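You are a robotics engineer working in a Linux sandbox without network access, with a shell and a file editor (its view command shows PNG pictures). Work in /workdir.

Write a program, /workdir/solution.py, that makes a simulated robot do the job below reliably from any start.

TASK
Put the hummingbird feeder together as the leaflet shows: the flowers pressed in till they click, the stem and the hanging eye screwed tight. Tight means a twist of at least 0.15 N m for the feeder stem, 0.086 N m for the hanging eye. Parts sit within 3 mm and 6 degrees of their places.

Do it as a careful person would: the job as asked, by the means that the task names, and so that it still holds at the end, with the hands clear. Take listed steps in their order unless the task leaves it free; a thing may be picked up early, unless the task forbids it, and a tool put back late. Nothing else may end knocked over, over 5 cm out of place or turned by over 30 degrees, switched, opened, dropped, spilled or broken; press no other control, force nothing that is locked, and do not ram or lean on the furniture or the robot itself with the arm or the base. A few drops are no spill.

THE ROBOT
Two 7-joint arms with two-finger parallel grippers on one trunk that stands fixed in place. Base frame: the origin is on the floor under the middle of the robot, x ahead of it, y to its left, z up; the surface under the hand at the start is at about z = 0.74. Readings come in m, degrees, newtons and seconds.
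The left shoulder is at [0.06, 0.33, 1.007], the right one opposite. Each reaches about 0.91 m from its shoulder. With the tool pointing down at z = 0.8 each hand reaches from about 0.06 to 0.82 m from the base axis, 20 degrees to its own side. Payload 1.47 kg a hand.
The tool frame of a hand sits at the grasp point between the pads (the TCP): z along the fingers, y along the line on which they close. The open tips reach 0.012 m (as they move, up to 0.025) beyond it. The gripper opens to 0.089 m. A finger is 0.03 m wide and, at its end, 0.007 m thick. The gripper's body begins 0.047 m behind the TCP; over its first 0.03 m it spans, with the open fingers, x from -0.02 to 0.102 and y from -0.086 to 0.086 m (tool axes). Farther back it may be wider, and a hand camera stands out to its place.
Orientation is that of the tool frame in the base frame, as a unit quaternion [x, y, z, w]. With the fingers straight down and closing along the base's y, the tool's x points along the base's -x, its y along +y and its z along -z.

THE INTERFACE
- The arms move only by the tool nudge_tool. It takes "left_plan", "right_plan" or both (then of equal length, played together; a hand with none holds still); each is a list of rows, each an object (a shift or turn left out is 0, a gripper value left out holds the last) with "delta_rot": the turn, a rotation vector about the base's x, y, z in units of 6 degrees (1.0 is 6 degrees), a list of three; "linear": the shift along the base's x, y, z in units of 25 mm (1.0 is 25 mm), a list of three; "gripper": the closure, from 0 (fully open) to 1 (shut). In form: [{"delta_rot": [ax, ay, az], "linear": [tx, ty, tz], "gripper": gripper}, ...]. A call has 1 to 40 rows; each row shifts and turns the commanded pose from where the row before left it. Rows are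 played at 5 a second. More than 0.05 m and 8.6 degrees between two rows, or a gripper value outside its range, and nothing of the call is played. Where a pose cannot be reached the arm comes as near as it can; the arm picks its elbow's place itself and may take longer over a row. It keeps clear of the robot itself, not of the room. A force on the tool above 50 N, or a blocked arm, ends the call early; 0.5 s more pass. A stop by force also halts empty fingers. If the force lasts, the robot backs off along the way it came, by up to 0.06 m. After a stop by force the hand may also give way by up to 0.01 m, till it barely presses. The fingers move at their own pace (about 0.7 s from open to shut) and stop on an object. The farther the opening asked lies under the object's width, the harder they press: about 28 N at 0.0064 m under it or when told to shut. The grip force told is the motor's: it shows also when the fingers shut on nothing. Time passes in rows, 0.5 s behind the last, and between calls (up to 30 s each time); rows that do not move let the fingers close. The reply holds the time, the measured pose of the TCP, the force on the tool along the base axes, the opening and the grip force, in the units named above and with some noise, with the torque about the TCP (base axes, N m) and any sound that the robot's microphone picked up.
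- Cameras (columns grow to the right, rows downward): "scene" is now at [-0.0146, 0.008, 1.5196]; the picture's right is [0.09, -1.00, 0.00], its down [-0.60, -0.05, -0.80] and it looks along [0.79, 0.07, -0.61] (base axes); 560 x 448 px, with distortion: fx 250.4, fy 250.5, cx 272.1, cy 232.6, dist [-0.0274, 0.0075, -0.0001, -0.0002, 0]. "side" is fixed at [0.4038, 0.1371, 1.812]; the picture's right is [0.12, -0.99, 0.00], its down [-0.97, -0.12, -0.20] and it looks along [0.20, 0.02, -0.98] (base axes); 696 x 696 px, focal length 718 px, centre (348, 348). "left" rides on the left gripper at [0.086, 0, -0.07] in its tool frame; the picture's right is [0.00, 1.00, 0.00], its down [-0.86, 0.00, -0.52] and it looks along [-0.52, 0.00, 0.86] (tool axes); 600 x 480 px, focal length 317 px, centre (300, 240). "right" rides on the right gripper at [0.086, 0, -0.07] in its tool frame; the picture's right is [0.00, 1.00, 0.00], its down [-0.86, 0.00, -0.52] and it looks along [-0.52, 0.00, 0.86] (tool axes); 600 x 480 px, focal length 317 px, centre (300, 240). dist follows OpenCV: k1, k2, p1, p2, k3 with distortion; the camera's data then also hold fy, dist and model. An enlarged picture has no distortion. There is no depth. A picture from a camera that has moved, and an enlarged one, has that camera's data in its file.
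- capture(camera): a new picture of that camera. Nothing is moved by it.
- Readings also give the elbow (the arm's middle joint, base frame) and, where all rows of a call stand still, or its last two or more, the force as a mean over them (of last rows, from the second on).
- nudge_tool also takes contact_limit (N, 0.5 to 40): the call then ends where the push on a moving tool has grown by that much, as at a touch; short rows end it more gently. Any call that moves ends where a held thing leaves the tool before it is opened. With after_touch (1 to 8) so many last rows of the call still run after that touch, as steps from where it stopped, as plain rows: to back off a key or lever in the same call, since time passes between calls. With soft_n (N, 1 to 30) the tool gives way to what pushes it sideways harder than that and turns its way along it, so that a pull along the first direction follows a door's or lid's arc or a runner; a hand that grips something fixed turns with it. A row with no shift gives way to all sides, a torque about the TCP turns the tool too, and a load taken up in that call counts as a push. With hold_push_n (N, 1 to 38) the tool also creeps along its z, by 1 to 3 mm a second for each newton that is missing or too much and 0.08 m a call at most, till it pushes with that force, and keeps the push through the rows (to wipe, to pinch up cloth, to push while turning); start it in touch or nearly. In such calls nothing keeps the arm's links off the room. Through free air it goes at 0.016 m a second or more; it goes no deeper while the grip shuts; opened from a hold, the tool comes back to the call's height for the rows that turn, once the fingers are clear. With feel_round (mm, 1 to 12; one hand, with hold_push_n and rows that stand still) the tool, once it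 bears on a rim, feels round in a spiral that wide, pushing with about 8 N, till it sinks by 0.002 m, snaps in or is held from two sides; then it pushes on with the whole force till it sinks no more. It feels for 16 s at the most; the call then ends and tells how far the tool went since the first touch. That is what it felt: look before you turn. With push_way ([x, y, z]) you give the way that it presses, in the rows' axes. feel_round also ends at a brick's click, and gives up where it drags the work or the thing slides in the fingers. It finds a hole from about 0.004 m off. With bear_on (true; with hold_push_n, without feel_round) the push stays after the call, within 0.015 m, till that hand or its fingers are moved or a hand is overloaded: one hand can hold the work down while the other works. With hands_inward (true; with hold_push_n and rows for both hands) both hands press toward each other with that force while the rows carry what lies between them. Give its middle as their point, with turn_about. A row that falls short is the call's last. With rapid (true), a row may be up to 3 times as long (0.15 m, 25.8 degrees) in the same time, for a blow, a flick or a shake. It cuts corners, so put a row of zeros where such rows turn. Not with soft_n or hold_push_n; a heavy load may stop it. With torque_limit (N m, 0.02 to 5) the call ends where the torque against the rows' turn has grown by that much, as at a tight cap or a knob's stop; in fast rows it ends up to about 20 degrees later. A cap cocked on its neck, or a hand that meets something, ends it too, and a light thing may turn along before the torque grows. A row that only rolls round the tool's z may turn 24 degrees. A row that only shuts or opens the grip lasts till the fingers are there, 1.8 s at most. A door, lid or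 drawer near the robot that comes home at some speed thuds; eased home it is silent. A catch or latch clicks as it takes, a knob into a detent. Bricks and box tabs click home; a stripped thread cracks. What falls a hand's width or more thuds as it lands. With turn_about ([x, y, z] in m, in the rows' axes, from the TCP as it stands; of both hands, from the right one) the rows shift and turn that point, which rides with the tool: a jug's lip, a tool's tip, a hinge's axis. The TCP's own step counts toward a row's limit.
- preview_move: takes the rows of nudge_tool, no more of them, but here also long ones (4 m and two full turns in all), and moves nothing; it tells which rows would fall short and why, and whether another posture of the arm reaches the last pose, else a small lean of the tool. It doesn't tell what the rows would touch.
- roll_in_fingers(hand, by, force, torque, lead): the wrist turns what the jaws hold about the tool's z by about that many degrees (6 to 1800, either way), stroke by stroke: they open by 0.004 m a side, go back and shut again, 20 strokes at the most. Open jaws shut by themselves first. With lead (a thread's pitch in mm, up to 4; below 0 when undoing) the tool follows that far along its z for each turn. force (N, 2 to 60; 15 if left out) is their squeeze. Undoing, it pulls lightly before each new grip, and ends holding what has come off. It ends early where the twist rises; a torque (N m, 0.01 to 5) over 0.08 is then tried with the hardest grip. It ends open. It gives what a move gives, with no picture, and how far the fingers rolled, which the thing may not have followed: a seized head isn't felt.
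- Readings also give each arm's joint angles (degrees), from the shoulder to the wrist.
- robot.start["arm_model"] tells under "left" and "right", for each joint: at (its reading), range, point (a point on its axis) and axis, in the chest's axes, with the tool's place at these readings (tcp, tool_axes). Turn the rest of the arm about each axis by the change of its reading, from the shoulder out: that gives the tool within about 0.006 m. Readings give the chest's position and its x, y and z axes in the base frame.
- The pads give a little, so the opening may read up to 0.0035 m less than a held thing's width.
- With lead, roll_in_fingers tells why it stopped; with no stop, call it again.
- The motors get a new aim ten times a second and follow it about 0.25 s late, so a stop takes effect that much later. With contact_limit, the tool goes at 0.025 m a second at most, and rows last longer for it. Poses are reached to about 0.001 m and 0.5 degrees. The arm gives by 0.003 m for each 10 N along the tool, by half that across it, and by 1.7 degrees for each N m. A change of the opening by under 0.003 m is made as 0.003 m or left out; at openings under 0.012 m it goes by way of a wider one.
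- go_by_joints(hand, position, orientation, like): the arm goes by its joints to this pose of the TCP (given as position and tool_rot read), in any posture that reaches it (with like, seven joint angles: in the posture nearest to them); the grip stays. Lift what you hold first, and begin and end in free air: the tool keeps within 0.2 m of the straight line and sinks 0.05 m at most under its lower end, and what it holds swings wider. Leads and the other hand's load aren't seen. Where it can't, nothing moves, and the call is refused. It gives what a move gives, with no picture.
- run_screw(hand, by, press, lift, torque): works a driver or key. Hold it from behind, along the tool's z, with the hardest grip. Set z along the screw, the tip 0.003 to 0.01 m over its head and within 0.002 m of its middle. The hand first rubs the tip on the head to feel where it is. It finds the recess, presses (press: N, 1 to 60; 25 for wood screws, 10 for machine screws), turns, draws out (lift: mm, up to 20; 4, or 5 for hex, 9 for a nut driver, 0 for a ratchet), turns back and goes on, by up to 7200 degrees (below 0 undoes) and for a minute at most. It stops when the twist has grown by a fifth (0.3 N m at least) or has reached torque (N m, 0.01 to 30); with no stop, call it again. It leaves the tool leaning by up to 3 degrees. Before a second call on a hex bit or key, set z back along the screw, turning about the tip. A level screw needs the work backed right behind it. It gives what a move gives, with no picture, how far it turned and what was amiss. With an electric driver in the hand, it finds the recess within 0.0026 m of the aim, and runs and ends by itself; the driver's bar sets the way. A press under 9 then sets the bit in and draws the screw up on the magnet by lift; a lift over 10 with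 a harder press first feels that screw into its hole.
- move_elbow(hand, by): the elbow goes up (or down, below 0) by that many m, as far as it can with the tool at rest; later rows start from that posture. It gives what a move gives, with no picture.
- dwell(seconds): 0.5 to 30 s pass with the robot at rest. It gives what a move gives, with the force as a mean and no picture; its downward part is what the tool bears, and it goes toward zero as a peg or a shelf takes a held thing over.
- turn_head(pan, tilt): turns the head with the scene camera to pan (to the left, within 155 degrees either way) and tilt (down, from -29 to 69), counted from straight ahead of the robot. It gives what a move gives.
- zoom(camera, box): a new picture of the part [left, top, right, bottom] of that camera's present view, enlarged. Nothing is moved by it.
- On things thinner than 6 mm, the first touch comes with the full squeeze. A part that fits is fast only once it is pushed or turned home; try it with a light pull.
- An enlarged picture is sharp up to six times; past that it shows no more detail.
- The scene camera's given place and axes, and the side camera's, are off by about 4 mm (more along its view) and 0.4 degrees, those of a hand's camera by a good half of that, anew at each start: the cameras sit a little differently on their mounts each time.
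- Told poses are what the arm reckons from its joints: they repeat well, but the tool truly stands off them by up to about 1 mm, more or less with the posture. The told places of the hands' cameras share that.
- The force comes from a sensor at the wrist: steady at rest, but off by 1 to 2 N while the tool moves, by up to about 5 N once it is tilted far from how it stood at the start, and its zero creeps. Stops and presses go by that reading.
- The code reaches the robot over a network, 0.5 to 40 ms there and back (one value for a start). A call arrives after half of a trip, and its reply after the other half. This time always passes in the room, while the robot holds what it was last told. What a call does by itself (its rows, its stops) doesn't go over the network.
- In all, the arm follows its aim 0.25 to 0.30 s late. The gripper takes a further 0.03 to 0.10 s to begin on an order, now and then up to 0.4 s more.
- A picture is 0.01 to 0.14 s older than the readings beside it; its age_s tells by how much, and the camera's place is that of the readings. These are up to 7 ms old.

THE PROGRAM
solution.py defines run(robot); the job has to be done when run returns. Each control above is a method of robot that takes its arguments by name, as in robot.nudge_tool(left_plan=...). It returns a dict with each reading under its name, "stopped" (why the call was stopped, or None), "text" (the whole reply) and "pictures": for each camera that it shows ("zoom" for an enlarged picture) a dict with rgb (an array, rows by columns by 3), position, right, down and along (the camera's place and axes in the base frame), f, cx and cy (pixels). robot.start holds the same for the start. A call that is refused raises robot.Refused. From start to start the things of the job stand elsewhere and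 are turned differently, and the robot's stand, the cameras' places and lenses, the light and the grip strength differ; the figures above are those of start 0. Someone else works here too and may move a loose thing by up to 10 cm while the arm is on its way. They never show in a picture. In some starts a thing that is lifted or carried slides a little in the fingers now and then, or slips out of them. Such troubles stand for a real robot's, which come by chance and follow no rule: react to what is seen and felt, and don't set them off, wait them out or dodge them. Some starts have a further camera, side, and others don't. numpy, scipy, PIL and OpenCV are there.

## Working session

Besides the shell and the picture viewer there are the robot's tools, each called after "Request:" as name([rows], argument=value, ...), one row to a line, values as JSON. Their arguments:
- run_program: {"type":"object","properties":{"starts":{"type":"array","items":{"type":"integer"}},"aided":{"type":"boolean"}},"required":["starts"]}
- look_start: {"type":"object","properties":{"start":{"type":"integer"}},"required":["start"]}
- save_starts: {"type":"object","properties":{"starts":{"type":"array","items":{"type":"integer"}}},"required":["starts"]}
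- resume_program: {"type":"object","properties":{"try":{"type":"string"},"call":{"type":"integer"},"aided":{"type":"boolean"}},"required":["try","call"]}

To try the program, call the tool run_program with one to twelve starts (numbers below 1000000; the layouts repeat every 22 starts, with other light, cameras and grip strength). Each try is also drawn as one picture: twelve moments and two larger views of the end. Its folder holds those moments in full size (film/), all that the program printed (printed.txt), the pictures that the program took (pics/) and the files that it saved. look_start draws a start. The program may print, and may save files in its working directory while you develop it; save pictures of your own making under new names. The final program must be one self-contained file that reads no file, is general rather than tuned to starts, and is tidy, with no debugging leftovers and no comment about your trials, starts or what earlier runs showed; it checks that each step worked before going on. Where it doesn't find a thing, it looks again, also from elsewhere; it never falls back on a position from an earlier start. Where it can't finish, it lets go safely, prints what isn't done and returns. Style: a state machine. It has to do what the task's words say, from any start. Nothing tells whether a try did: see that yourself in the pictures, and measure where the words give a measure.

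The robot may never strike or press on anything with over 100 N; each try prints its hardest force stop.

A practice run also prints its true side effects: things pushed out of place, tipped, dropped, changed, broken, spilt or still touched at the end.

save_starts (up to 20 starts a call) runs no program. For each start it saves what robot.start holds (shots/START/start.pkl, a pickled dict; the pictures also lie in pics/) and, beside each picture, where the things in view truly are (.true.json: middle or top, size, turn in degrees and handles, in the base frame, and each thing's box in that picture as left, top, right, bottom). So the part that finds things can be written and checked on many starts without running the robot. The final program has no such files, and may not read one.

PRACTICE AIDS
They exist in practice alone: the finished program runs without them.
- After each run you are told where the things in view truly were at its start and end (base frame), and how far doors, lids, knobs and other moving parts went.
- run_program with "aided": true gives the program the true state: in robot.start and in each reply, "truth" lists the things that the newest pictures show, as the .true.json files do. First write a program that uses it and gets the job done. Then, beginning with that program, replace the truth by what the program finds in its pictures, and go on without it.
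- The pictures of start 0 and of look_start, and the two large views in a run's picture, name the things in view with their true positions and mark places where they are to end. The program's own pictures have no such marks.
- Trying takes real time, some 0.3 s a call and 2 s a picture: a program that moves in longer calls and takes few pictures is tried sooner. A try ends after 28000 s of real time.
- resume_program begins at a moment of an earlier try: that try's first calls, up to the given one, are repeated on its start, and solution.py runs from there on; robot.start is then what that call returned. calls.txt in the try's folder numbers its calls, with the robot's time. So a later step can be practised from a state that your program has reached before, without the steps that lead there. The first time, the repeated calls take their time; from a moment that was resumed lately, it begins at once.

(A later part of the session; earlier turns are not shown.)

```bash
cd /workdir && cat dev/base0.py dev/shapes.py dev/vision.py
```

```text
"""Assembles the hummingbird feeder: cover, six flowers, stem, ant moat, seal and hanging eye.

The head camera finds the parts, a hand camera measures each one against a model of its shape, and touch, sound and
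twist tell when it is home. Lengths are in metres and angles in degrees, unless a name or docstring says mm.
"""
from dataclasses import dataclass, field, replace
from enum import Enum, auto
from functools import cached_property, lru_cache
from itertools import islice, product
from operator import itemgetter

import cv2
import numpy as np
from scipy.ndimage import gaussian_filter1d
from scipy.spatial.transform import Rotation

MM = 0.001
UP = np.array([0.0, 0.0, 1.0])
TABLE = 0.74
first, second = itemgetter(0), itemgetter(1)


class Setback(Exception):
    """A step did not work; the machine looks again and retries."""


def turn_z(degrees):
    c, s = np.cos(np.radians(degrees)), np.sin(np.radians(degrees))
    return np.array([[c, -s, 0], [s, c, 0], [0, 0, 1]])


def turn_y(degrees):
    c, s = np.cos(np.radians(degrees)), np.sin(np.radians(degrees))
    return np.array([[c, 0, s], [0, 1, 0], [-s, 0, c]])


def toward(degrees):
    return turn_z(degrees)[:, 0]


def bearing(vector):
    return float(np.degrees(np.arctan2(vector[1], vector[0])))


def wrap(degrees):
    return (degrees + 180) % 360 - 180


def apart(a, b):
    return float(np.hypot(a[0] - b[0], a[1] - b[1]))


def unit(vectors):
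    return vectors / np.maximum(np.linalg.norm(vectors, axis=-1, keepdims=True), 1e-12)


def circle(radius, count):
    return np.array([radius * toward(360 * k / count) for k in range(count)])


# ---------------------------------------------------------------- The parts

def lathe(profile, sides=36, petals=0.0):
    """Loops of a turned body from its (radius, height) outline in mm, listed from the bottom outward and up."""
    angle = np.arange(sides) * 2 * np.pi / sides
    radius, height = np.array(profile, float).T[:, :, None]
    radius = radius * (1 - np.reshape(petals, (-1, 1)) * (1 - np.abs(np.cos(2.5 * angle))))
    return np.stack([radius * np.cos(angle), radius * np.sin(angle), height + 0 * angle], axis=2)


def hoop(radius, wire, sides=36):
    angle = np.arange(21) * np.pi / 10
    return lathe(np.c_[radius + wire * np.cos(angle), wire * np.sin(angle)], sides)


def slab(sections):
    """Loops of a bar from its cross-sections (height, half length in x, y from, y to) in mm."""
    loops = [[(half, low, z), (half, high, z), (-half, high, z), (-half, low, z)] for z, half, low, high in sections]
    loops = np.array(loops, float)
    ends = np.repeat(loops.mean(axis=1, keepdims=True), 4, axis=1)
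    return np.concatenate([ends[:1], loops, ends[-1:]])


class Shape:
    """A surface of quads, with sample points along all edges that can show in a picture.

    spins are the turns about its axis under which its outline differs.
    """

    def __init__(self, tint, *bodies, spacing=1.5, spins=(0,)):
        self.tint, self.bodies, self.spins = tint, bodies, spins
        quads, normals, samples = [], [], []
        for loops in bodies:
            beside = np.roll(loops, -1, axis=1)
            normal = unit(np.cross(beside[1:] - loops[:-1], loops[1:] - beside[:-1]))
            quads.append(np.stack([loops[:-1], beside[:-1], beside[1:], loops[1:]], axis=2).reshape(-1, 4, 3))
            normals.append(normal.reshape(-1, 3))
            for edges in ((loops[1:-1], beside[1:-1], normal[:-1], normal[1:]),
                          (loops[:-1], loops[1:], normal, np.roll(normal, 1, axis=1))):
                start, end, one, other = (array.reshape(-1, 3) for array in edges)
                count = np.ceil(np.linalg.norm(end - start, axis=1) / spacing).astype(int)
                edge = np.repeat(np.arange(len(count)), count)
                share = (np.arange(len(edge)) - (np.cumsum(count) - count)[edge] + 0.5) / count[edge]
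                samples.append(np.c_[(start[edge] + (end - start)[edge] * share[:, None]) * MM,
                                     unit(end - start)[edge], one[edge], other[edge]])
        self.quads, self.normals = np.vstack(quads) * MM, np.vstack(normals)
        self.points, self.tangents, self.one, self.other = np.split(np.vstack(samples), 4, axis=1)
        self.sharp = np.sum(self.one * self.other, axis=1) < 0.8
        self.corners = np.unique(self.quads.reshape(-1, 3).round(5), axis=0)
        self.height = float(np.ptp(self.corners[:, 2]))
        self.middle = (self.corners.min(axis=0) + self.corners.max(axis=0)) / 2


@dataclass(eq=False)
class Part:
    """A shape somewhere in the room; at is the middle of its foot."""
    shape: Shape
    at: np.ndarray
    axes: np.ndarray = field(default_factory=lambda: np.eye(3))

    def place(self, points):
        return self.at + np.asarray(points) @ self.axes.T

    def moved(self, by):
        return replace(self, at=self.at + by)

    def spun(self, degrees):
        return replace(self, axes=self.axes @ turn_z(degrees))

    def turned(self, pivot, degrees):
        """Turned about the pivot by a rotation vector in the room's axes."""
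        turn = Rotation.from_rotvec(degrees, degrees=True).as_matrix()
        return replace(self, at=pivot + turn @ (self.at - pivot), axes=turn @ self.axes)

    def seen_from(self, frame):
        return Part(self.shape, (self.at - frame.at) @ frame.axes, frame.axes.T @ self.axes)

    def carried_by(self, frame):
        return Part(self.shape, frame.place(self.at), frame.axes @ self.axes)

    @property
    def corners(self):
        return self.place(self.shape.corners)

    @property
    def middle(self):
        return self.place(self.shape.middle)

    @property
    def yaw(self):
        return bearing(self.axes[:, 0])

    @property
    def tilt(self):
        return float(np.degrees(np.arccos(np.clip(self.axes[2, 2], -1, 1))))


HOLES = circle(56 * MM, 6)
COVER_TOP = 12 * MM
PITCH = 1.5 * MM
BOWL = Shape("clear", lathe([(0, 0), (85, 0), (85, 42), (80, 42), (50, 3.6), (0, 3.6)]), spacing=10)
CONE = Shape("red", lathe([(0, 3.4), (12.93, 3.4), (9, 41.8), (0, 41.8)]))
POST = Shape("gold", lathe([(4.05, 64), (4.05, 74.4), (3.05, 77.1), (0, 77.1)], 24), spacing=0.7)
HOLE = Shape("red", lathe([(6.2, 12), (5.18, 12), (5.18, 8.4), (6.2, 8.4)], 18), spacing=0.7)
THREAD = [(2.97, 90.5), (2.97, 101), (2, 102), (0, 102)]
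ROD = Shape("gold", lathe(THREAD, 24) - [0, 0, 0.9], spacing=0.7)


@dataclass(eq=False)
class Hold:
    """Where the fingers take a part that tilts by up to most_tilt: its width there, the height above its foot, and how
    far the fingertips may reach past that while it stands on end."""
    span: float
    height: float
    room: float
    most_tilt: float = 180

    @property
    def gap(self):
        return self.span + 14 * MM


@dataclass(eq=False)
class Kind:
    """How a part is handled.

    Its foot meets the feeder at the height entry above the table, slides in to rest, and is home at seat. lean is the
    most the hand may lean when fitting it, and twist (N m) makes a screwed part tight. tilts are those at
    which it may be let go on the table, the best first, and topple is the most it may tilt when it falls.
    """
    name: str
    shape: Shape
    holds: list
    entry: float
    rest: float
    seat: float
    tilts: tuple
    topple: float
    lean: float = 0.0
    twist: float = 0.0

    def hold_for(self, part):
        return next(hold for hold in self.holds if part.tilt <= hold.most_tilt)


COVER = Kind(
    "cover",
    Shape("red", lathe([(0, 0), (89, 0), (89, 10.4), (83, 12), (15.3, 12), (15.3, 29.8), (4.35, 29.8), (4.35, 12),
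                        (0, 12)], 60),
          hoop(105.6, 2.25, 60) + [0, 0, 9.7], *(HOLE.bodies[0] + at / MM for at in HOLES), spacing=4),
    [Hold(0.031, 0.022, 0.007)], entry=0.069, rest=0.034, seat=0.034, tilts=(0,), topple=45, lean=36)
FLOWER = Kind(
    "flower",
    Shape("gold", lathe([(0, 0), (3, 0), (4.6, 4), (4.6, 12), (13.8, 12.5), (16.3, 19.7), (14.6, 21.9), (2, 18.3),
                         (2, 18.29), (0, 18.29)], 60, [0, 0, 0, 0, 0.09, 0.18, 0.17, 0, 0, 0]), spins=range(0, 72, 12)),
    [Hold(0.031, 0.0185, 0.004, 120), Hold(0.0092, 0.006, 0.005)],
    entry=0.046, rest=0.038, seat=0.034, tilts=(49, 70, 90), topple=180, lean=36)
STEM = Kind(
    "stem",
    Shape("gold", lathe([(0, 0), (13, 0), (13, 16.8), (6.8, 20.7), (6.8, 53), (12, 56.5), (12, 58.7), (2.74, 58.7),
                         (2.74, 90), *THREAD])),
    [Hold(0.024, 0.0575, 0.0135)], entry=0.077, rest=0.068, seat=0.064, tilts=(0, 90), topple=90, twist=0.15)
MOAT = Kind(
    "ant moat",
    Shape("red", lathe([(0, 0), (24, 0), (28.1, 25.5), (25, 25.5), (21.5, 2.5), (8, 2.5), (8, 22.5), (3.5, 22.5),
                        (3.5, 2), (0, 2)]), spacing=3),
    [Hold(0.056, 0.023, 0.010, 140), Hold(0.054, 0.016, 0.006)],
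    entry=0.166, rest=0.123, seat=0.123, tilts=(0, 55, 99), topple=180, lean=44)
SEAL = Kind(
    "seal",
    Shape("rubber", lathe([(3.65, 0), (10, 0), (10, 7), (4.4, 7), (3.65, 6.3), (3.65, 0)])),
    [Hold(0.020, 0.0055, 0.0037, 30), Hold(0.020, 0.0035, 0.0017)],
    entry=0.166, rest=0.146, seat=0.146, tilts=(0, 55, 90), topple=90)
EYE = Kind(
    "hanging eye",
    Shape("gold", lathe([(0, 0), (11.1, 0), (11.1, 12.8), (4, 18), (0, 18)]),
          hoop(14.05, 2.8) @ turn_y(90) @ turn_z(90) + [0, 0, 30], spins=range(0, 180, 15)),
    [Hold(0.036, 0.030, 0.009)], entry=0.166, rest=0.157, seat=0.154, tilts=(0, 14, 104), topple=115, twist=0.086)
STEPS = [COVER] + [FLOWER] * 6 + [STEM, MOAT, SEAL, EYE]


# ---------------------------------------------------------------- Seeing

TAPS = np.arange(-24, 25)
UPRIGHT = (5, 5, 0, 0, 0, 5)
SLIDE = (2, 2, 2, 1.5, 1.5, 1.5)
ANY_POSE = (4, 4, 4, 8, 8, 8)
SEATED = (0.5, 0.5, 2, 0, 0, 5)
SOUND_FIT, GOOD_FIT, SURE_FIT = 0.3, 0.45, 0.53


class Picture:
    def __init__(self, data, offset=0.0):
        self.rgb = data["rgb"]
        self.eye = np.array(data["position"]) + offset
        self.axes = np.array([data["right"], data["down"], data["along"]]).T
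        self.focal, self.centre = data["f"], np.array([data["cx"], data["cy"]]) - 0.5
        self.size = np.array(self.rgb.shape[1::-1])
        red, green, blue = cv2.split(cv2.GaussianBlur(self.rgb.astype(np.float32), (0, 0), 0.7))
        self.redness, self.yellowness = (red - green) / (red + green + 20), (green - blue) / (green + blue + 30)
        self.light = red + green + blue
        self.tints = {"red": 1.5 * self.redness, "gold": 2.5 * self.yellowness, "dark": -np.sqrt(self.light + 30) / 9}
        self.tints["rubber"] = self.tints["dark"] - np.maximum(self.tints["red"], 0)

    def project(self, points):
        local = (points - self.eye) @ self.axes
        return self.centre + self.focal * local[..., :2] / np.maximum(local[..., 2:], 0.01)

    def rays(self, pixels):
        return (np.asarray(pixels, float) - self.centre) / self.focal @ self.axes[:, :2].T + self.axes[:, 2]

    def on_level(self, pixels, height):
        ray = self.rays(pixels)
        return self.eye + ray * (height - self.eye[2]) / ray[..., 2:]

    def scale(self, point):
        return self.focal / ((point - self.eye) @ self.axes[:, 2])

    def box(self, points, margin):
        """The zoom box that holds the points with a margin around them."""
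        pixels = self.project(np.vstack([points + margin * way for way in (*np.eye(3), *-np.eye(3))]))
        low, high = np.clip([pixels.min(axis=0), pixels.max(axis=0)], 0, self.size)
        half = np.clip(np.max((high - low) / self.size) / 2, 1 / 12, 1 / 2) * self.size
        middle = np.clip((low + high) / 2, half, self.size - half)
        return [round(float(value)) for value in (*middle - half, *middle + half)]

    def sample(self, tint, pixels):
        return cv2.remap(self.tints[tint], pixels.astype(np.float32), None, cv2.INTER_LINEAR,
                         borderMode=cv2.BORDER_REPLICATE)

    def contrast(self, tint, centres, inner, outer):
        """How much stronger the tint is on a level circle of radius inner than on one of radius outer."""
        near, far = (self.sample(tint, self.project(centres[:, None] + circle(radius, 10))).mean(axis=1)
                     for radius in (inner, outer))
        return near - far

    def facing(self, part):
        quads = part.place(part.shape.quads) - self.eye
        normals = part.shape.normals @ part.axes.T
        front = np.sum(normals * quads[:, 0], axis=1) < 0
        return quads[front], normals[front]

    def silhouette(self, parts):
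        mask = np.zeros(self.light.shape, np.uint8)
        for part in parts:
            for quad in np.round(self.project(self.facing(part)[0] + self.eye) * 8).astype(np.int32):
                cv2.fillConvexPoly(mask, quad, 1, shift=3)
        return mask

    def hidden(self, points, parts):
        rays = (points - self.eye).astype(np.float32)
        slack = 1 - 1.2 * MM / np.linalg.norm(rays, axis=1, keepdims=True)
        hidden = np.zeros(len(points), bool)
        for part in parts:
            quads, normals = self.facing(part)
            walls = np.cross(quads, np.roll(quads, -1, axis=1)).astype(np.float32)
            inside = np.all([rays @ walls[:, k].T <= 0 for k in range(4)], axis=0)
            nearer = np.sum(normals * quads.mean(axis=1), axis=1) > slack * (rays @ normals.T)
            hidden |= np.any(inside & nearer, axis=1)
        return hidden

    def edges(self, part, others=()):
        """The part's visible edge points, their outward directions in the picture, and which are outlines."""
        shape, view = part.shape, (self.eye - part.at) @ part.axes - part.shape.points
        one, other = np.sum(shape.one * view, axis=1) > 0, np.sum(shape.other * view, axis=1) > 0
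        chosen = np.flatnonzero((one != other) | (one & other & shape.sharp))
        points = part.place(shape.points[chosen])
        pixels = self.project(points)
        along = unit(self.project(points + MM * shape.tangents[chosen] @ part.axes.T) - pixels)
        across = along[:, ::-1] * [1, -1]
        outward = self.project(points + MM * (shape.one + shape.other)[chosen] @ part.axes.T) - pixels
        across *= np.where(np.sum(across * outward, axis=1) < 0, -1, 1)[:, None]
        keep = np.all((pixels > 4) & (pixels < self.size - 5), axis=1)
        keep[keep] = ~self.hidden(points[keep], [part, *others])
        return points[keep], across[keep], (one != other)[chosen][keep]

    def evidence(self, tint, pixels, across, outline, step):
        """Edge strength at taps along each edge point's outward direction."""
        taps = pixels[:, None] + TAPS[:, None] * step * across[:, None]
        own, shade = (3 * gaussian_filter1d(self.sample(name, taps), 1.2, order=1) for name in (tint, "dark"))
        return np.where(outline[:, None], np.maximum(-own, 0) + 0.3 * np.abs(shade), np.abs(shade))


def best_shift(strength, across):
    """The taps at which the edge points lie after the one shift in the picture that most of them vote for."""
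    shifts = np.stack(np.meshgrid(TAPS[2:-2], TAPS[2:-2]), axis=-1).reshape(-1, 2)
    shifts = shifts[np.hypot(*shifts.T) < TAPS[-2]]
    taps = np.round(shifts @ across.T).astype(int) - TAPS[0]
    votes = (strength / (strength + 0.2))[np.arange(len(across)), taps].mean(axis=1)
    return across @ shifts[np.argmax(votes * (1 - 0.15 * np.sum(shifts ** 2, axis=1) / TAPS[-1] ** 2))]


def align(pictures, part, slack, others=(), search=8 * MM):
    """Fits the part's edges to the pictures. slack: doubt in x, y, z (mm) and about x, y, z (degrees).

    A part whose height or axis is known may also look a little nearer or farther than it is.
    Returns the fitted part and the share of its outline that was found in place.
    """
    slack = np.maximum([*slack, 2.0 * (min(slack[:3]) < 1)], 1e-4)
    ways = MM * np.array([*np.eye(3), unit(part.middle - pictures[0].eye)])
    total, support = np.zeros(7), 0.0
    for sweep, span in enumerate((search, search / 3, 0, 0)):
        pivot, tables = part.middle, []
        for picture in pictures:
            points, across, outline = picture.edges(part, others)
            if outline.sum() < 8:
                continue
            pixels = picture.project(points)
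            step = max(span * picture.scale(pivot) / TAPS[-1], 0.5, picture.focal / 1300)
            moves = [*ways[:3], *(np.radians(1) * np.cross(axis, points - pivot) for axis in np.eye(3)), ways[3]]
            slopes = np.array([np.sum((picture.project(points + move / 10) - pixels) * across, axis=1)
                               for move in moves]).T * 10 / step
            strength = picture.evidence(part.shape.tint, pixels, across, outline, step)
            guess = best_shift(strength, across) if sweep == 0 else np.zeros(len(points))
            tables.append((strength, slopes, guess, outline))
        if not tables:
            return part, 0.0
        strength, slopes, guess, outline = (np.concatenate(column) for column in zip(*tables))
        for width in (4, 4, 3, 3, 2, 2, 2, 2):
            pull = strength ** 2 * np.exp(-0.5 * ((TAPS - guess[:, None]) / width) ** 2) + 1e-12
            found = pull @ TAPS / pull.sum(axis=1)
            weight = pull.max(axis=1) / (pull.max(axis=1) + 0.1 ** 2)
            weighted = slopes.T * weight * min(1, 60 / len(weight)) / 2
            change = np.linalg.solve(weighted @ slopes + np.diag(slack ** -2), weighted @ found - total / slack ** 2)
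            guess = slopes @ change
        total += change
        part = part.turned(pivot, change[3:6]).moved(change[[0, 1, 2, 6]] @ ways)
        support = float(np.mean((weight > 0.3)[outline] & (np.abs(found - guess) < 1)[outline]))
    return part.moved(-total[6] * ways[3]), support


def align_best(pictures, guesses, slack, others=(), search=8 * MM):
    return max((align(pictures, guess, slack, others, search) for guess in guesses), key=second)


def spins_of(part):
    return [part.spun(spin) for spin in part.shape.spins]


def snug(part):
    """The doubt about a part that has not slid in the fingers; a tall one may sway a little."""
    sway = 10 * part.shape.height
    return 2, 2, 0, sway, sway, 5
```

```bash
cd /workdir && cat dev/world.py dev/motion.py
```

```text
# ---------------------------------------------------------------- The table

CELL = 1.5 * MM
CORNER = np.array([0.38, -0.44, TABLE])
GRID = CORNER + CELL * np.stack([*np.mgrid[:520, :780], np.zeros((520, 780))], axis=2)
BLOCK_HEIGHT = 18 * MM


def cells(points):
    index = np.round((points[..., :2] - CORNER[:2]) / CELL).astype(int)
    return tuple(np.clip(index, 0, np.array(GRID.shape[:2]) - 1).T)


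def disc(radius):
    return cv2.getStructuringElement(cv2.MORPH_ELLIPSE, (2 * round(radius / CELL) + 1,) * 2)


def grown(mask, by):
    return (cv2.dilate if by > 0 else cv2.erode)(mask.astype(np.uint8), disc(abs(by))) > 0


def distance_within(mask):
    return cv2.distanceTransform(mask.astype(np.uint8), cv2.DIST_L2, 5) * CELL


def blobs(mask):
    """The mask's connected patches as arrays of (column, row), the largest first."""
    _, labels = cv2.connectedComponents(mask.astype(np.uint8))
    sizes = np.bincount(labels.ravel())
    order = [k for k in np.argsort(-sizes)[:40] if k and sizes[k] > 30]
    return [np.argwhere(labels == k)[:, ::-1].astype(np.int32) for k in order]


def largest_hull(mask, thread, count=1):
    """The convex hull of the mask's largest broad patches, without offshoots as thin as thread."""
    hull, patches = np.zeros(mask.shape, np.uint8), blobs(grown(grown(mask, -thread / 2), thread / 2))[:count]
    patches = [patch for patch in patches if len(patch) > max((0.04 / CELL) ** 2, len(patches[0]) / 8)]
    return cv2.fillConvexPoly(hull, cv2.convexHull(np.vstack(patches)), 1) if patches else hull


class Overhead(Picture):
    """Pictures from one point, joined into one that looks straight down, with a pixel for each cell of the table.

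    unexplained holds, for each tint, the pixels that no part accounts for yet.
    """

    def __init__(self, pictures):
        eye, rgb = pictures[0].eye, np.zeros(GRID.shape, np.uint8)
        for picture in pictures:
            pixels = picture.project(GRID).astype(np.float32)
            inside = np.all((pixels >= 1) & (pixels <= picture.size - 2), axis=2)
            rgb[inside] = cv2.remap(picture.rgb, pixels, None, cv2.INTER_LINEAR)[inside]
        row, column = (eye - CORNER)[:2] / CELL + 0.5
        super().__init__({"rgb": rgb, "position": eye, "right": (0, 1, 0), "down": (1, 0, 0), "along": -UP,
                          "f": (eye[2] - TABLE) / CELL, "cx": column, "cy": row})
        greenish = (self.redness < -0.02) & (np.abs(self.yellowness - 0.07) < 0.08) & (self.light > 150)
        if not greenish.any():
            raise Setback("the table is not in view")
        red, yellow = (channel - np.median(channel[greenish]) + usual
                       for channel, usual in ((self.redness, -0.125), (self.yellowness, 0.06)))
        light = self.light / np.median(self.light[greenish])
        self.green = (red < -0.05) & (np.abs(yellow - 0.06) < 0.06) & (light > 0.45)
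        warm = (red > -0.04) & (red < 0.25) & (yellow > 0.085)
        gold = warm & (yellow > 0.23)
        dark = (light < 0.62) & (light > 0) & (np.abs(red) < 0.18) & (yellow < 0.1)
        self.white = (np.abs(red) < 0.05) & (np.abs(yellow) < 0.05) & (light > 1.3)
        self.wood = largest_hull(warm & ~gold & (red > 0) & (light > 0.7), 3 * MM)
        self.unexplained = {"red": (red > 0.25) & (yellow < 0.2),
                            "gold": gold | (warm & grown(gold, 9 * MM) & ~grown(self.wood, 6 * MM)),
                            "rubber": dark & grown(grown(dark & (yellow < 0.025), -CELL), 9 * MM)}

    def explain(self, parts, doubt=4.5 * MM):
        for tint, mask in self.unexplained.items():
            mask &= ~grown(self.silhouette([part for part in parts if part.shape.tint == tint]), doubt)

    def overlap(self, one, other):
        return other is not None and apart(self.project(one), self.project(other)) * CELL < 0.045

    def ground(self):
        """The heights of the table, the flowers' block and the leaflet, and the part of the table that is in use."""
        top = self.project(GRID + UP * BLOCK_HEIGHT).astype(np.float32)
        block = self.wood & cv2.remap(self.wood, top, None, cv2.INTER_NEAREST)
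        table = largest_hull(self.green, 24 * MM, 3)
        leaflet = largest_hull(self.white & (table > 0), 12 * MM)
        slope = np.minimum(0.04 + 4 * CELL * np.cumsum(leaflet, axis=0), 0.3)
        heights = TABLE + BLOCK_HEIGHT * block + leaflet * slope
        return heights.astype(np.float32), (table > leaflet) & (GRID[..., 0] < 1.05)

    def match(self, part, reach):
        """Slides the part's silhouette over its tint nearby. Gives how alike they are, and the part moved there."""
        inside = self.silhouette([part])
        left, top, width, height = cv2.boundingRect(inside)
        if width * height < 30:
            return 0.0, part
        inside, reach = np.pad(inside[top:top + height, left:left + width], 5), round(reach / CELL)
        rim = grown(inside, 6 * MM) & ~grown(inside, 1.5 * MM)
        window = np.pad(self.unexplained[part.shape.tint], reach + 5)[top:, left:]
        window = window[:height + 2 * reach + 10, :width + 2 * reach + 10].astype(np.float32)
        pattern = (inside / inside.sum() - rim / rim.sum()).astype(np.float32)
        _, likeness, _, shift = cv2.minMaxLoc(cv2.matchTemplate(window, pattern, cv2.TM_CCORR))
        return likeness, part.moved(self.on_level(self.project(part.middle) + shift - reach, part.middle[2]) - part.middle)

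    def find(self, shape, height, region):
        """The part of this shape that stands upright with its foot at this height within the region, or None."""
        model, matches = Part(shape, UP * height), []
        for blob in blobs(self.unexplained[shape.tint]):
            guess = model.moved(self.on_level(blob.mean(axis=0), model.middle[2]) - model.middle)
            reach = CELL * (np.ptp(blob, axis=0).max() / 2 + 6)
            matches += [self.match(part, reach) for part in (spins_of(guess) if shape is EYE.shape else [guess])]
        likeness, part = max((entry for entry in matches if region[cells(entry[1].at)]), key=first, default=(0, None))
        if likeness < 0.55:
            return None
        self.explain([part])
        part.likeness = likeness  #D
        return part


class Relief:
    """The height of whatever stands on each cell of the table."""

    def __init__(self, ground, parts):
        quads = np.vstack([np.zeros((0, 4, 3))] + [part.place(part.shape.quads) for part in parts])
        tops, layer = quads[:, :, 2].max(axis=1), np.zeros_like(ground)
        corners = np.round((quads[:, :, 1::-1] - CORNER[1::-1]) / CELL * 8).astype(np.int32)
        for k in np.argsort(tops):
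            cv2.fillConvexPoly(layer, corners[k], float(tops[k]), shift=3)
        self.heights, self.widened = np.maximum(ground, layer), {}

    def around(self, margin):
        if margin not in self.widened:
            self.widened[margin] = cv2.dilate(self.heights, disc(margin))
        return self.widened[margin]

    def clearance(self, points, margin):
        return float(np.min(points[:, 2] - self.around(margin)[cells(points)]))

    def meets(self, picture, pixel, above):
        """Where the sight line through the pixel first comes down to that height above whatever stands there."""
        points = np.array([picture.on_level(pixel, TABLE + above + k * MM) for k in range(180, -1, -2)])
        return points[np.argmax(points[:, 2] <= self.heights[cells(points)] + above + MM)]


class Feeder:
    """The basin and the parts fitted to it, in a frame that turns with the cover."""

    def __init__(self, at):
        self.frame = Part(BOWL, at)
        self.fitted = []
        self.measured = False

    @property
    def at(self):
        return self.frame.at

    @property
    def parts(self):
        return [replace(self.frame, shape=shape) for shape in (BOWL, CONE, POST)] + [
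            part.carried_by(self.frame) for part in self.fitted]

    def part(self, kind):
        return next(part for part in self.parts if part.shape is kind.shape)

    def move_to(self, point):
        self.frame = replace(self.frame, at=np.r_[point[:2], TABLE])

    def carries(self, part):
        distance = apart(part.middle, self.at)
        return distance < 0.05 or (distance < 0.12 and part.corners[:, 2].min() > TABLE + 0.022)

    def filled(self):
        return np.array([any(apart(part.at, hole) < 10 * MM for part in self.fitted) for hole in HOLES])

    def seats(self, kind):
        places = HOLES[~self.filled()] if kind is FLOWER else np.zeros((1, 3))
        return [Part(kind.shape, place + UP * kind.seat).carried_by(self.frame) for place in places]

    def target(self, kind, seat):
        """What a part of this kind is aimed at."""
        if kind is FLOWER:
            return replace(seat, shape=HOLE)
        if kind in (COVER, STEM):
            return replace(self.frame, shape=POST)
        return replace(self.part(STEM), shape=STEM.shape if kind is MOAT else ROD)

    def measure_cover(self, picture, fingers):
        cover = Part(COVER.shape, self.at + UP * COVER.seat, self.frame.axes)
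        others = [fingers] + [part for part in self.parts[3:] if part.shape is not COVER.shape]
        cover, support = align([picture], cover, (8, 8, 0, 0, 0, 0), others, 18 * MM)
        if support < SOUND_FIT:
            raise Setback("the cover is not to be seen on the basin")

        def likeness(turn):
            holes = cover.spun(turn).place(HOLES + UP * COVER_TOP)
            seen = np.where(self.filled(), picture.contrast("gold", holes + UP * 8 * MM, 10 * MM, 21 * MM),
                            -picture.contrast("red", holes, 2.5 * MM, 7.5 * MM))
            return seen.sum() - abs(turn) / 200

        cover, _ = align([picture], cover.spun(max(range(-180, 180), key=likeness)), (2, 2, 0, 0, 0, 1), others, 3 * MM)
        self.frame = Part(BOWL, cover.at - UP * COVER.seat, cover.axes)


def orientations(kind):
    """Ways a part may lie, spread evenly."""
    for tilt in np.arange(0, kind.topple + 1, 22.5):
        for azimuth in np.linspace(0, 360, max(1, round(16 * np.sin(np.radians(tilt)))), endpoint=False):
            for spin in kind.shape.spins[::3] if kind is EYE else [0]:
                yield turn_z(azimuth) @ turn_y(tilt) @ turn_z(spin)


def crossing(eyes, points):
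    """The place nearest to the lines from the eyes through the points."""
    across = [np.eye(3) - np.outer(ray, ray) for ray in unit(np.array(points) - eyes)]
    return np.linalg.solve(sum(across), sum(matrix @ eye for matrix, eye in zip(across, eyes)))


def any_pose(pictures, kind, spot, known):
    """Finds a part near the spot, however it lies, in pictures from two places. Gives the part and its support."""
    shape, views, guesses = kind.shape, [Overhead([picture]) for picture in pictures], []
    for view in views:
        view.explain(known, 3 * MM)
    for axes in orientations(kind):
        part = Part(shape, spot - axes @ shape.middle, axes)
        for reach in (0.04 + np.ptp(shape.corners) / 4, 9 * MM):
            likeness, moved = zip(*(view.match(part, reach) for view in views))
            part = part.moved(crossing([view.eye for view in views], [one.middle for one in moved]) - part.middle)
        if abs(part.middle[2] - spot[2]) < 0.06:
            guesses.append((np.mean(likeness), part))
    fits = []
    for _, guess in sorted(guesses, key=first, reverse=True)[:10]:
        part, _ = align_best(pictures, spins_of(guess)[::2] if kind is FLOWER else [guess], ANY_POSE, known, 5 * MM)
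        fits.append(align(pictures, part, ANY_POSE, known, 2 * MM))
    return max(fits, key=second, default=(None, 0.0))


# ---------------------------------------------------------------- The arms

FULL_GAP = 0.0889
FLIP = np.diag([1.0, -1.0, -1.0])
SHOULDER = {"left": np.array([0.06, 0.33, 1.007]), "right": np.array([0.06, -0.33, 1.007])}
WRIST_REACH, WRIST_BACK, WRIST_ASIDE, FOREARM_RADIUS = 0.643, 0.247, 0.076, 0.078
YAW_RANGE = 120
CAMERA, SIGHT = np.array([0.086, 0, -0.07]), np.array([-0.52, 0, 0.86])


@dataclass(eq=False)
class Pose:
    """A hand's pose. Its camera lies toward yaw; lean tips the fingers that way, bank tips them sideways."""
    at: np.ndarray
    yaw: float
    lean: float = 0.0
    bank: float = 0.0

    @cached_property
    def axes(self):
        return Rotation.from_euler("ZYX", [self.yaw, -self.lean, self.bank], degrees=True).as_matrix() @ FLIP

    def place(self, points):
        return self.at + np.asarray(points) @ self.axes.T

    def moved(self, by):
        return replace(self, at=self.at + by)

    def swing(self, other):
        return float(np.linalg.norm([other.yaw - self.yaw, other.lean - self.lean, other.bank - self.bank]))

    def near(self, other):
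        return np.linalg.norm(self.at - other.at) < 15 * MM and self.swing(other) < 15

    def steps_to(self, other, count):
        ends = [np.r_[pose.at, pose.yaw, pose.lean, pose.bank] for pose in (self, other)]
        return [Pose(row[:3], *row[3:]) for row in np.linspace(*ends, count + 1)[1:]]


PARKED = {"left": Pose(np.array([0.36, 0.62, 0.97]), 30), "right": Pose(np.array([0.42, -0.45, 0.97]), 0)}


def tip_reach(gap):
    """How far the fingertips reach beyond the TCP; they swing on an arc as they close."""
    aside = 0.0355 - (FULL_GAP - gap) / 2
    return float(np.sqrt(0.055 ** 2 - aside ** 2)) - 0.030


def finger_shape(gap):
    half, tip = gap / 2 / MM + 0.15, tip_reach(gap) / MM - 1.3
    corners = ((37.3, 11.9), (36.4, 14.1), (34.2, 15), (3.1, 15), (0.9, 14.1), (0, 11.9))
    pad = slab([(tip - back, width, half, half + 2.1) for back, width in corners])
    plate = slab([(tip - back, 15, half + 2.1, half + 7.3) for back in (37.3, 0)])
    return Shape("dark", *(body @ turn_z(angle) for body in (pad, plate) for angle in (0, 180)))


@lru_cache
def hand_points(gap):
    """Points on the fingers, the gripper's body, its camera and the wrist, in the tool frame."""
    half, tip = gap / 2 / MM, tip_reach(gap) / MM
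    finger = np.array([(half, tip), (half + 7, tip), (half + 13, tip - 10), (half + 13, tip - 25),
                       (half + 19, tip - 42), (55 + 0.73 * half, -36 - 0.75 * half)])
    points = [(x, side * y, z) for start, end in zip(finger, finger[1:]) for y, z in np.linspace(start, end, 5)
              for side in (-1, 1) for x in np.linspace(-15, 15, 5)]
    points += [(x * width, y, z) for z, width in ((-48, 25), (-64, 27), (-80, 29), (-98, 31), (-115, 34), (-150, 38))
               for x in np.linspace(-1, 1, 7) for y in np.linspace(-52, 52, 13)]
    points += [(x, y, z) for y in np.linspace(-16, 16, 5)
               for x, z in ((-55, -82), (-55, -102), (-55, -122), (50, -108), (63, -100), (76, -78), (96, -64), (112, -86))]
    points += [(x, y, z) for x, y, _ in circle(48, 24) for z in range(-270, -169, 20)]
    return np.array(points) * MM


def row(shift=(0, 0, 0), turn=(0, 0, 0)):
    return {"linear": [float(value) / 0.025 for value in shift], "delta_rot": [float(value) / 6 for value in turn]}


def clicks(reply):
    return "snap" in reply.get("heard", "")


class Arm:
    """One arm. habit is the turn of the hand, from straight outward, that it prefers, and failed are the grips that
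    did not work in this step; both make the next attempt differ from the last."""

    def __init__(self, robot, readings, side):
        self.robot, self.readings, self.side = robot, readings, side
        self.first_view, self.first_pose = Picture(robot.start["pictures"][side]), self.pose
        self.camera_offset, self.habit, self.failed = None, 0, []

    def call(self, control, **arguments):
        reply = getattr(self.robot, control)(**arguments)
        self.readings.update(reply)
        return reply

    def reading(self, name):
        return np.array(self.readings[f"{self.side}_{name}"])

    @property
    def at(self):
        return self.reading("position")

    @property
    def gap(self):
        return float(self.reading("finger_gap"))

    @property
    def pose(self):
        yaw, pitch, bank = (Rotation.from_quat(self.reading("tool_rot")) * Rotation.from_matrix(FLIP)).as_euler(
            "ZYX", degrees=True)
        near = self.heading(self.at) + self.reading("joint angles")[6] * (1 if self.side == "left" else -1)
        return Pose(self.at, near + wrap(yaw - near), -pitch, bank)

    @property
    def fingers(self):
        return Part(finger_shape(self.gap), self.at, self.pose.axes)

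    def grips_something(self):
        return self.gap > 3 * MM and self.reading("grip_force") > 2

    def heading(self, point):
        return bearing(point - SHOULDER[self.side])

    def wrist(self, pose):
        along, out = pose.axes[:, 2], pose.at - SHOULDER[self.side]
        return pose.at - WRIST_BACK * along - WRIST_ASIDE * unit(out - along * (out @ along))

    def spare_reach(self, pose):
        return WRIST_REACH - float(np.linalg.norm(self.wrist(pose) - SHOULDER[self.side]))

    def forearm_clears(self, pose, relief):
        underside = np.linspace(self.wrist(pose), SHOULDER[self.side], 20)[:10] - UP * FOREARM_RADIUS
        underside[:, 2] = np.maximum(underside[:, 2], TABLE + 0.03)
        return relief.clearance(underside, FOREARM_RADIUS) > 0

    def has_room(self, pose, points, relief):
        """Whether the points, given in the hand's frame, and the forearm keep well clear of everything."""
        return relief.clearance(pose.place(points), 15 * MM) > 11 * MM and self.forearm_clears(pose, relief)

    def within_reach(self, pose):
        for _ in range(20):
            spare = self.spare_reach(pose)
            if spare >= 0:
                break
            pose = pose.moved((spare - MM) * toward(self.heading(pose.at)))
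        return pose

    def play(self, rows, **options):
        for start in range(0, len(rows), 40):
            reply = self.call("nudge_tool", **{f"{self.side}_plan": rows[start:start + 40]}, **options)
            if reply["stopped"]:
                break
        return reply

    def shift(self, by, step=0.02, rest=0, **options):
        count = max(1, int(np.ceil(np.linalg.norm(by) / step)))
        return self.play([row(np.asarray(by) / count)] * count + [row()] * rest, **options)

    def roll(self, degrees, step=22, **options):
        count = max(1, int(np.ceil(abs(degrees) / step)))
        return self.play([row(turn=UP * degrees / count)] * count, **options)

    def open(self, gap):
        return self.play([{"gripper": float(np.clip(1 - gap / FULL_GAP, 0, 1))}])

    def bear_down(self, force):
        """Presses straight down. The arm sags outward under the load, so it aims inward by as much."""
        sag = (SHOULDER[self.side][2] + 0.05 - self.at[2]) / apart(self.at, SHOULDER[self.side])
        way = -unit(UP + sag * toward(self.heading(self.at)))
        return self.play([row()] * 8, hold_push_n=force, push_way=way.tolist())

    def rows_through(self, poses, step, swing):
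        rows, last = [], self.pose
        for goal in poses:
            count = int(np.ceil(max(np.linalg.norm(goal.at - last.at) / step, last.swing(goal) / swing) - 0.01))
            for pose in last.steps_to(goal, count):
                rows.append(row(pose.at - last.at, Rotation.from_matrix(pose.axes @ last.axes.T).as_rotvec(degrees=True)))
                last = pose
        return rows

    def can_follow(self, poses):
        reply = self.robot.preview_move(**{f"{self.side}_plan": self.rows_through(poses, 1.0, 60)})
        return "fall short" not in reply["text"]

    def follow(self, poses, step=0.02, **options):
        reply = self.play(self.rows_through(poses, step, 7.5) + [row()], **options)
        if reply["stopped"]:
            raise Setback(reply["stopped"])
        if np.linalg.norm(self.at - poses[-1].at) > 6 * MM:
            raise Setback(f"the {self.side} hand fell short of its aim")

    def travel(self, goal, relief, load=None):
        """Goes to the goal over everything that stands in the way; with a load, it feels its way down."""
        points, start = hand_points(self.gap), self.pose
        if load is not None:
            points = np.vstack([points, load.corners])
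        for height in np.arange(min(start.at[2], goal.at[2]), 1.12, 0.01):
            up, over = (pose.moved(UP * max(0, height - pose.at[2])) for pose in (start, goal))
            way = [self.within_reach(pose) for pose in [up, *up.steps_to(over, 30)]]
            if all(self.has_room(pose, points, relief) for pose in way):
                break
        if load is None:
            self.follow([*way[::10], goal], 0.035)
        else:
            self.follow(way[::10])
            self.follow([goal], 5 * MM, contact_limit=7)

    def park(self, relief):
        """Takes the hand out of the way, and raises the elbow again where it has drifted aside."""
        goal, sense = PARKED[self.side], 1 if self.side == "right" else -1
        if np.linalg.norm(self.at - goal.at) > 10 * MM:
            self.travel(goal, relief)
        if abs(self.reading("joint angles")[2]) > 30:
            heading = self.heading(goal.at)
            self.call("go_by_joints", hand=self.side, position=goal.at.tolist(),
                      orientation=Rotation.from_matrix(goal.axes).as_quat().tolist(),
                      like=[sense * heading, -12, 0, 130, 0, 62, sense * (heading - goal.yaw)])

    def settle(self, point):
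        for _ in range(5):
            miss = point - self.at
            if np.hypot(*miss[:2]) < 0.4 * MM and abs(miss[2]) < 0.7 * MM:
                break
            self.shift(0.7 * miss, rest=1)

    def look(self, points, margin):
        """A picture from the hand's camera, enlarged on the points."""
        pose = self.pose
        box = self.first_view.box(self.first_pose.place((points - pose.at) @ pose.axes), margin)
        data = self.call("zoom", camera=self.side, box=box)["pictures"]["zoom"]
        return Picture(data, 0.0 if self.camera_offset is None else pose.axes @ self.camera_offset)

    def calibrate(self):
        """Finds how the hand's camera really sits, from where it shows the fingers."""
        self.open(0.044)
        picture = self.look(self.fingers.corners, 8 * MM)
        fingers = self.fingers
        ray = unit(fingers.middle - picture.eye)
        seen, support = align_best([picture], [fingers.moved(ray * MM * k) for k in (0, -4, 4)], (4, 4, 4, 0, 0, 0))
        if support < 0.3:
            raise Setback(f"the {self.side} camera does not show its fingers clearly")
        self.camera_offset = (fingers.at - seen.at) @ fingers.axes


class Head:
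    """The scene camera, turned to the table. offset corrects where it is told to be."""

    PATCHES = [np.array([(x, y, TABLE) for x in (0.47, 1.02) for y in span]) for span in ((-0.34, 0.2), (0.1, 0.64))]

    def __init__(self, robot):
        self.robot, self.offset = robot, np.zeros(3)
        robot.turn_head(pan=8, tilt=48)
        self.first_view = Picture(robot.capture(camera="scene")["pictures"]["scene"])

    def look(self):
        replies = [self.robot.zoom(camera="scene", box=self.first_view.box(patch, 0.02)) for patch in self.PATCHES]
        return Overhead([Picture(reply["pictures"]["zoom"], self.offset) for reply in replies])
```

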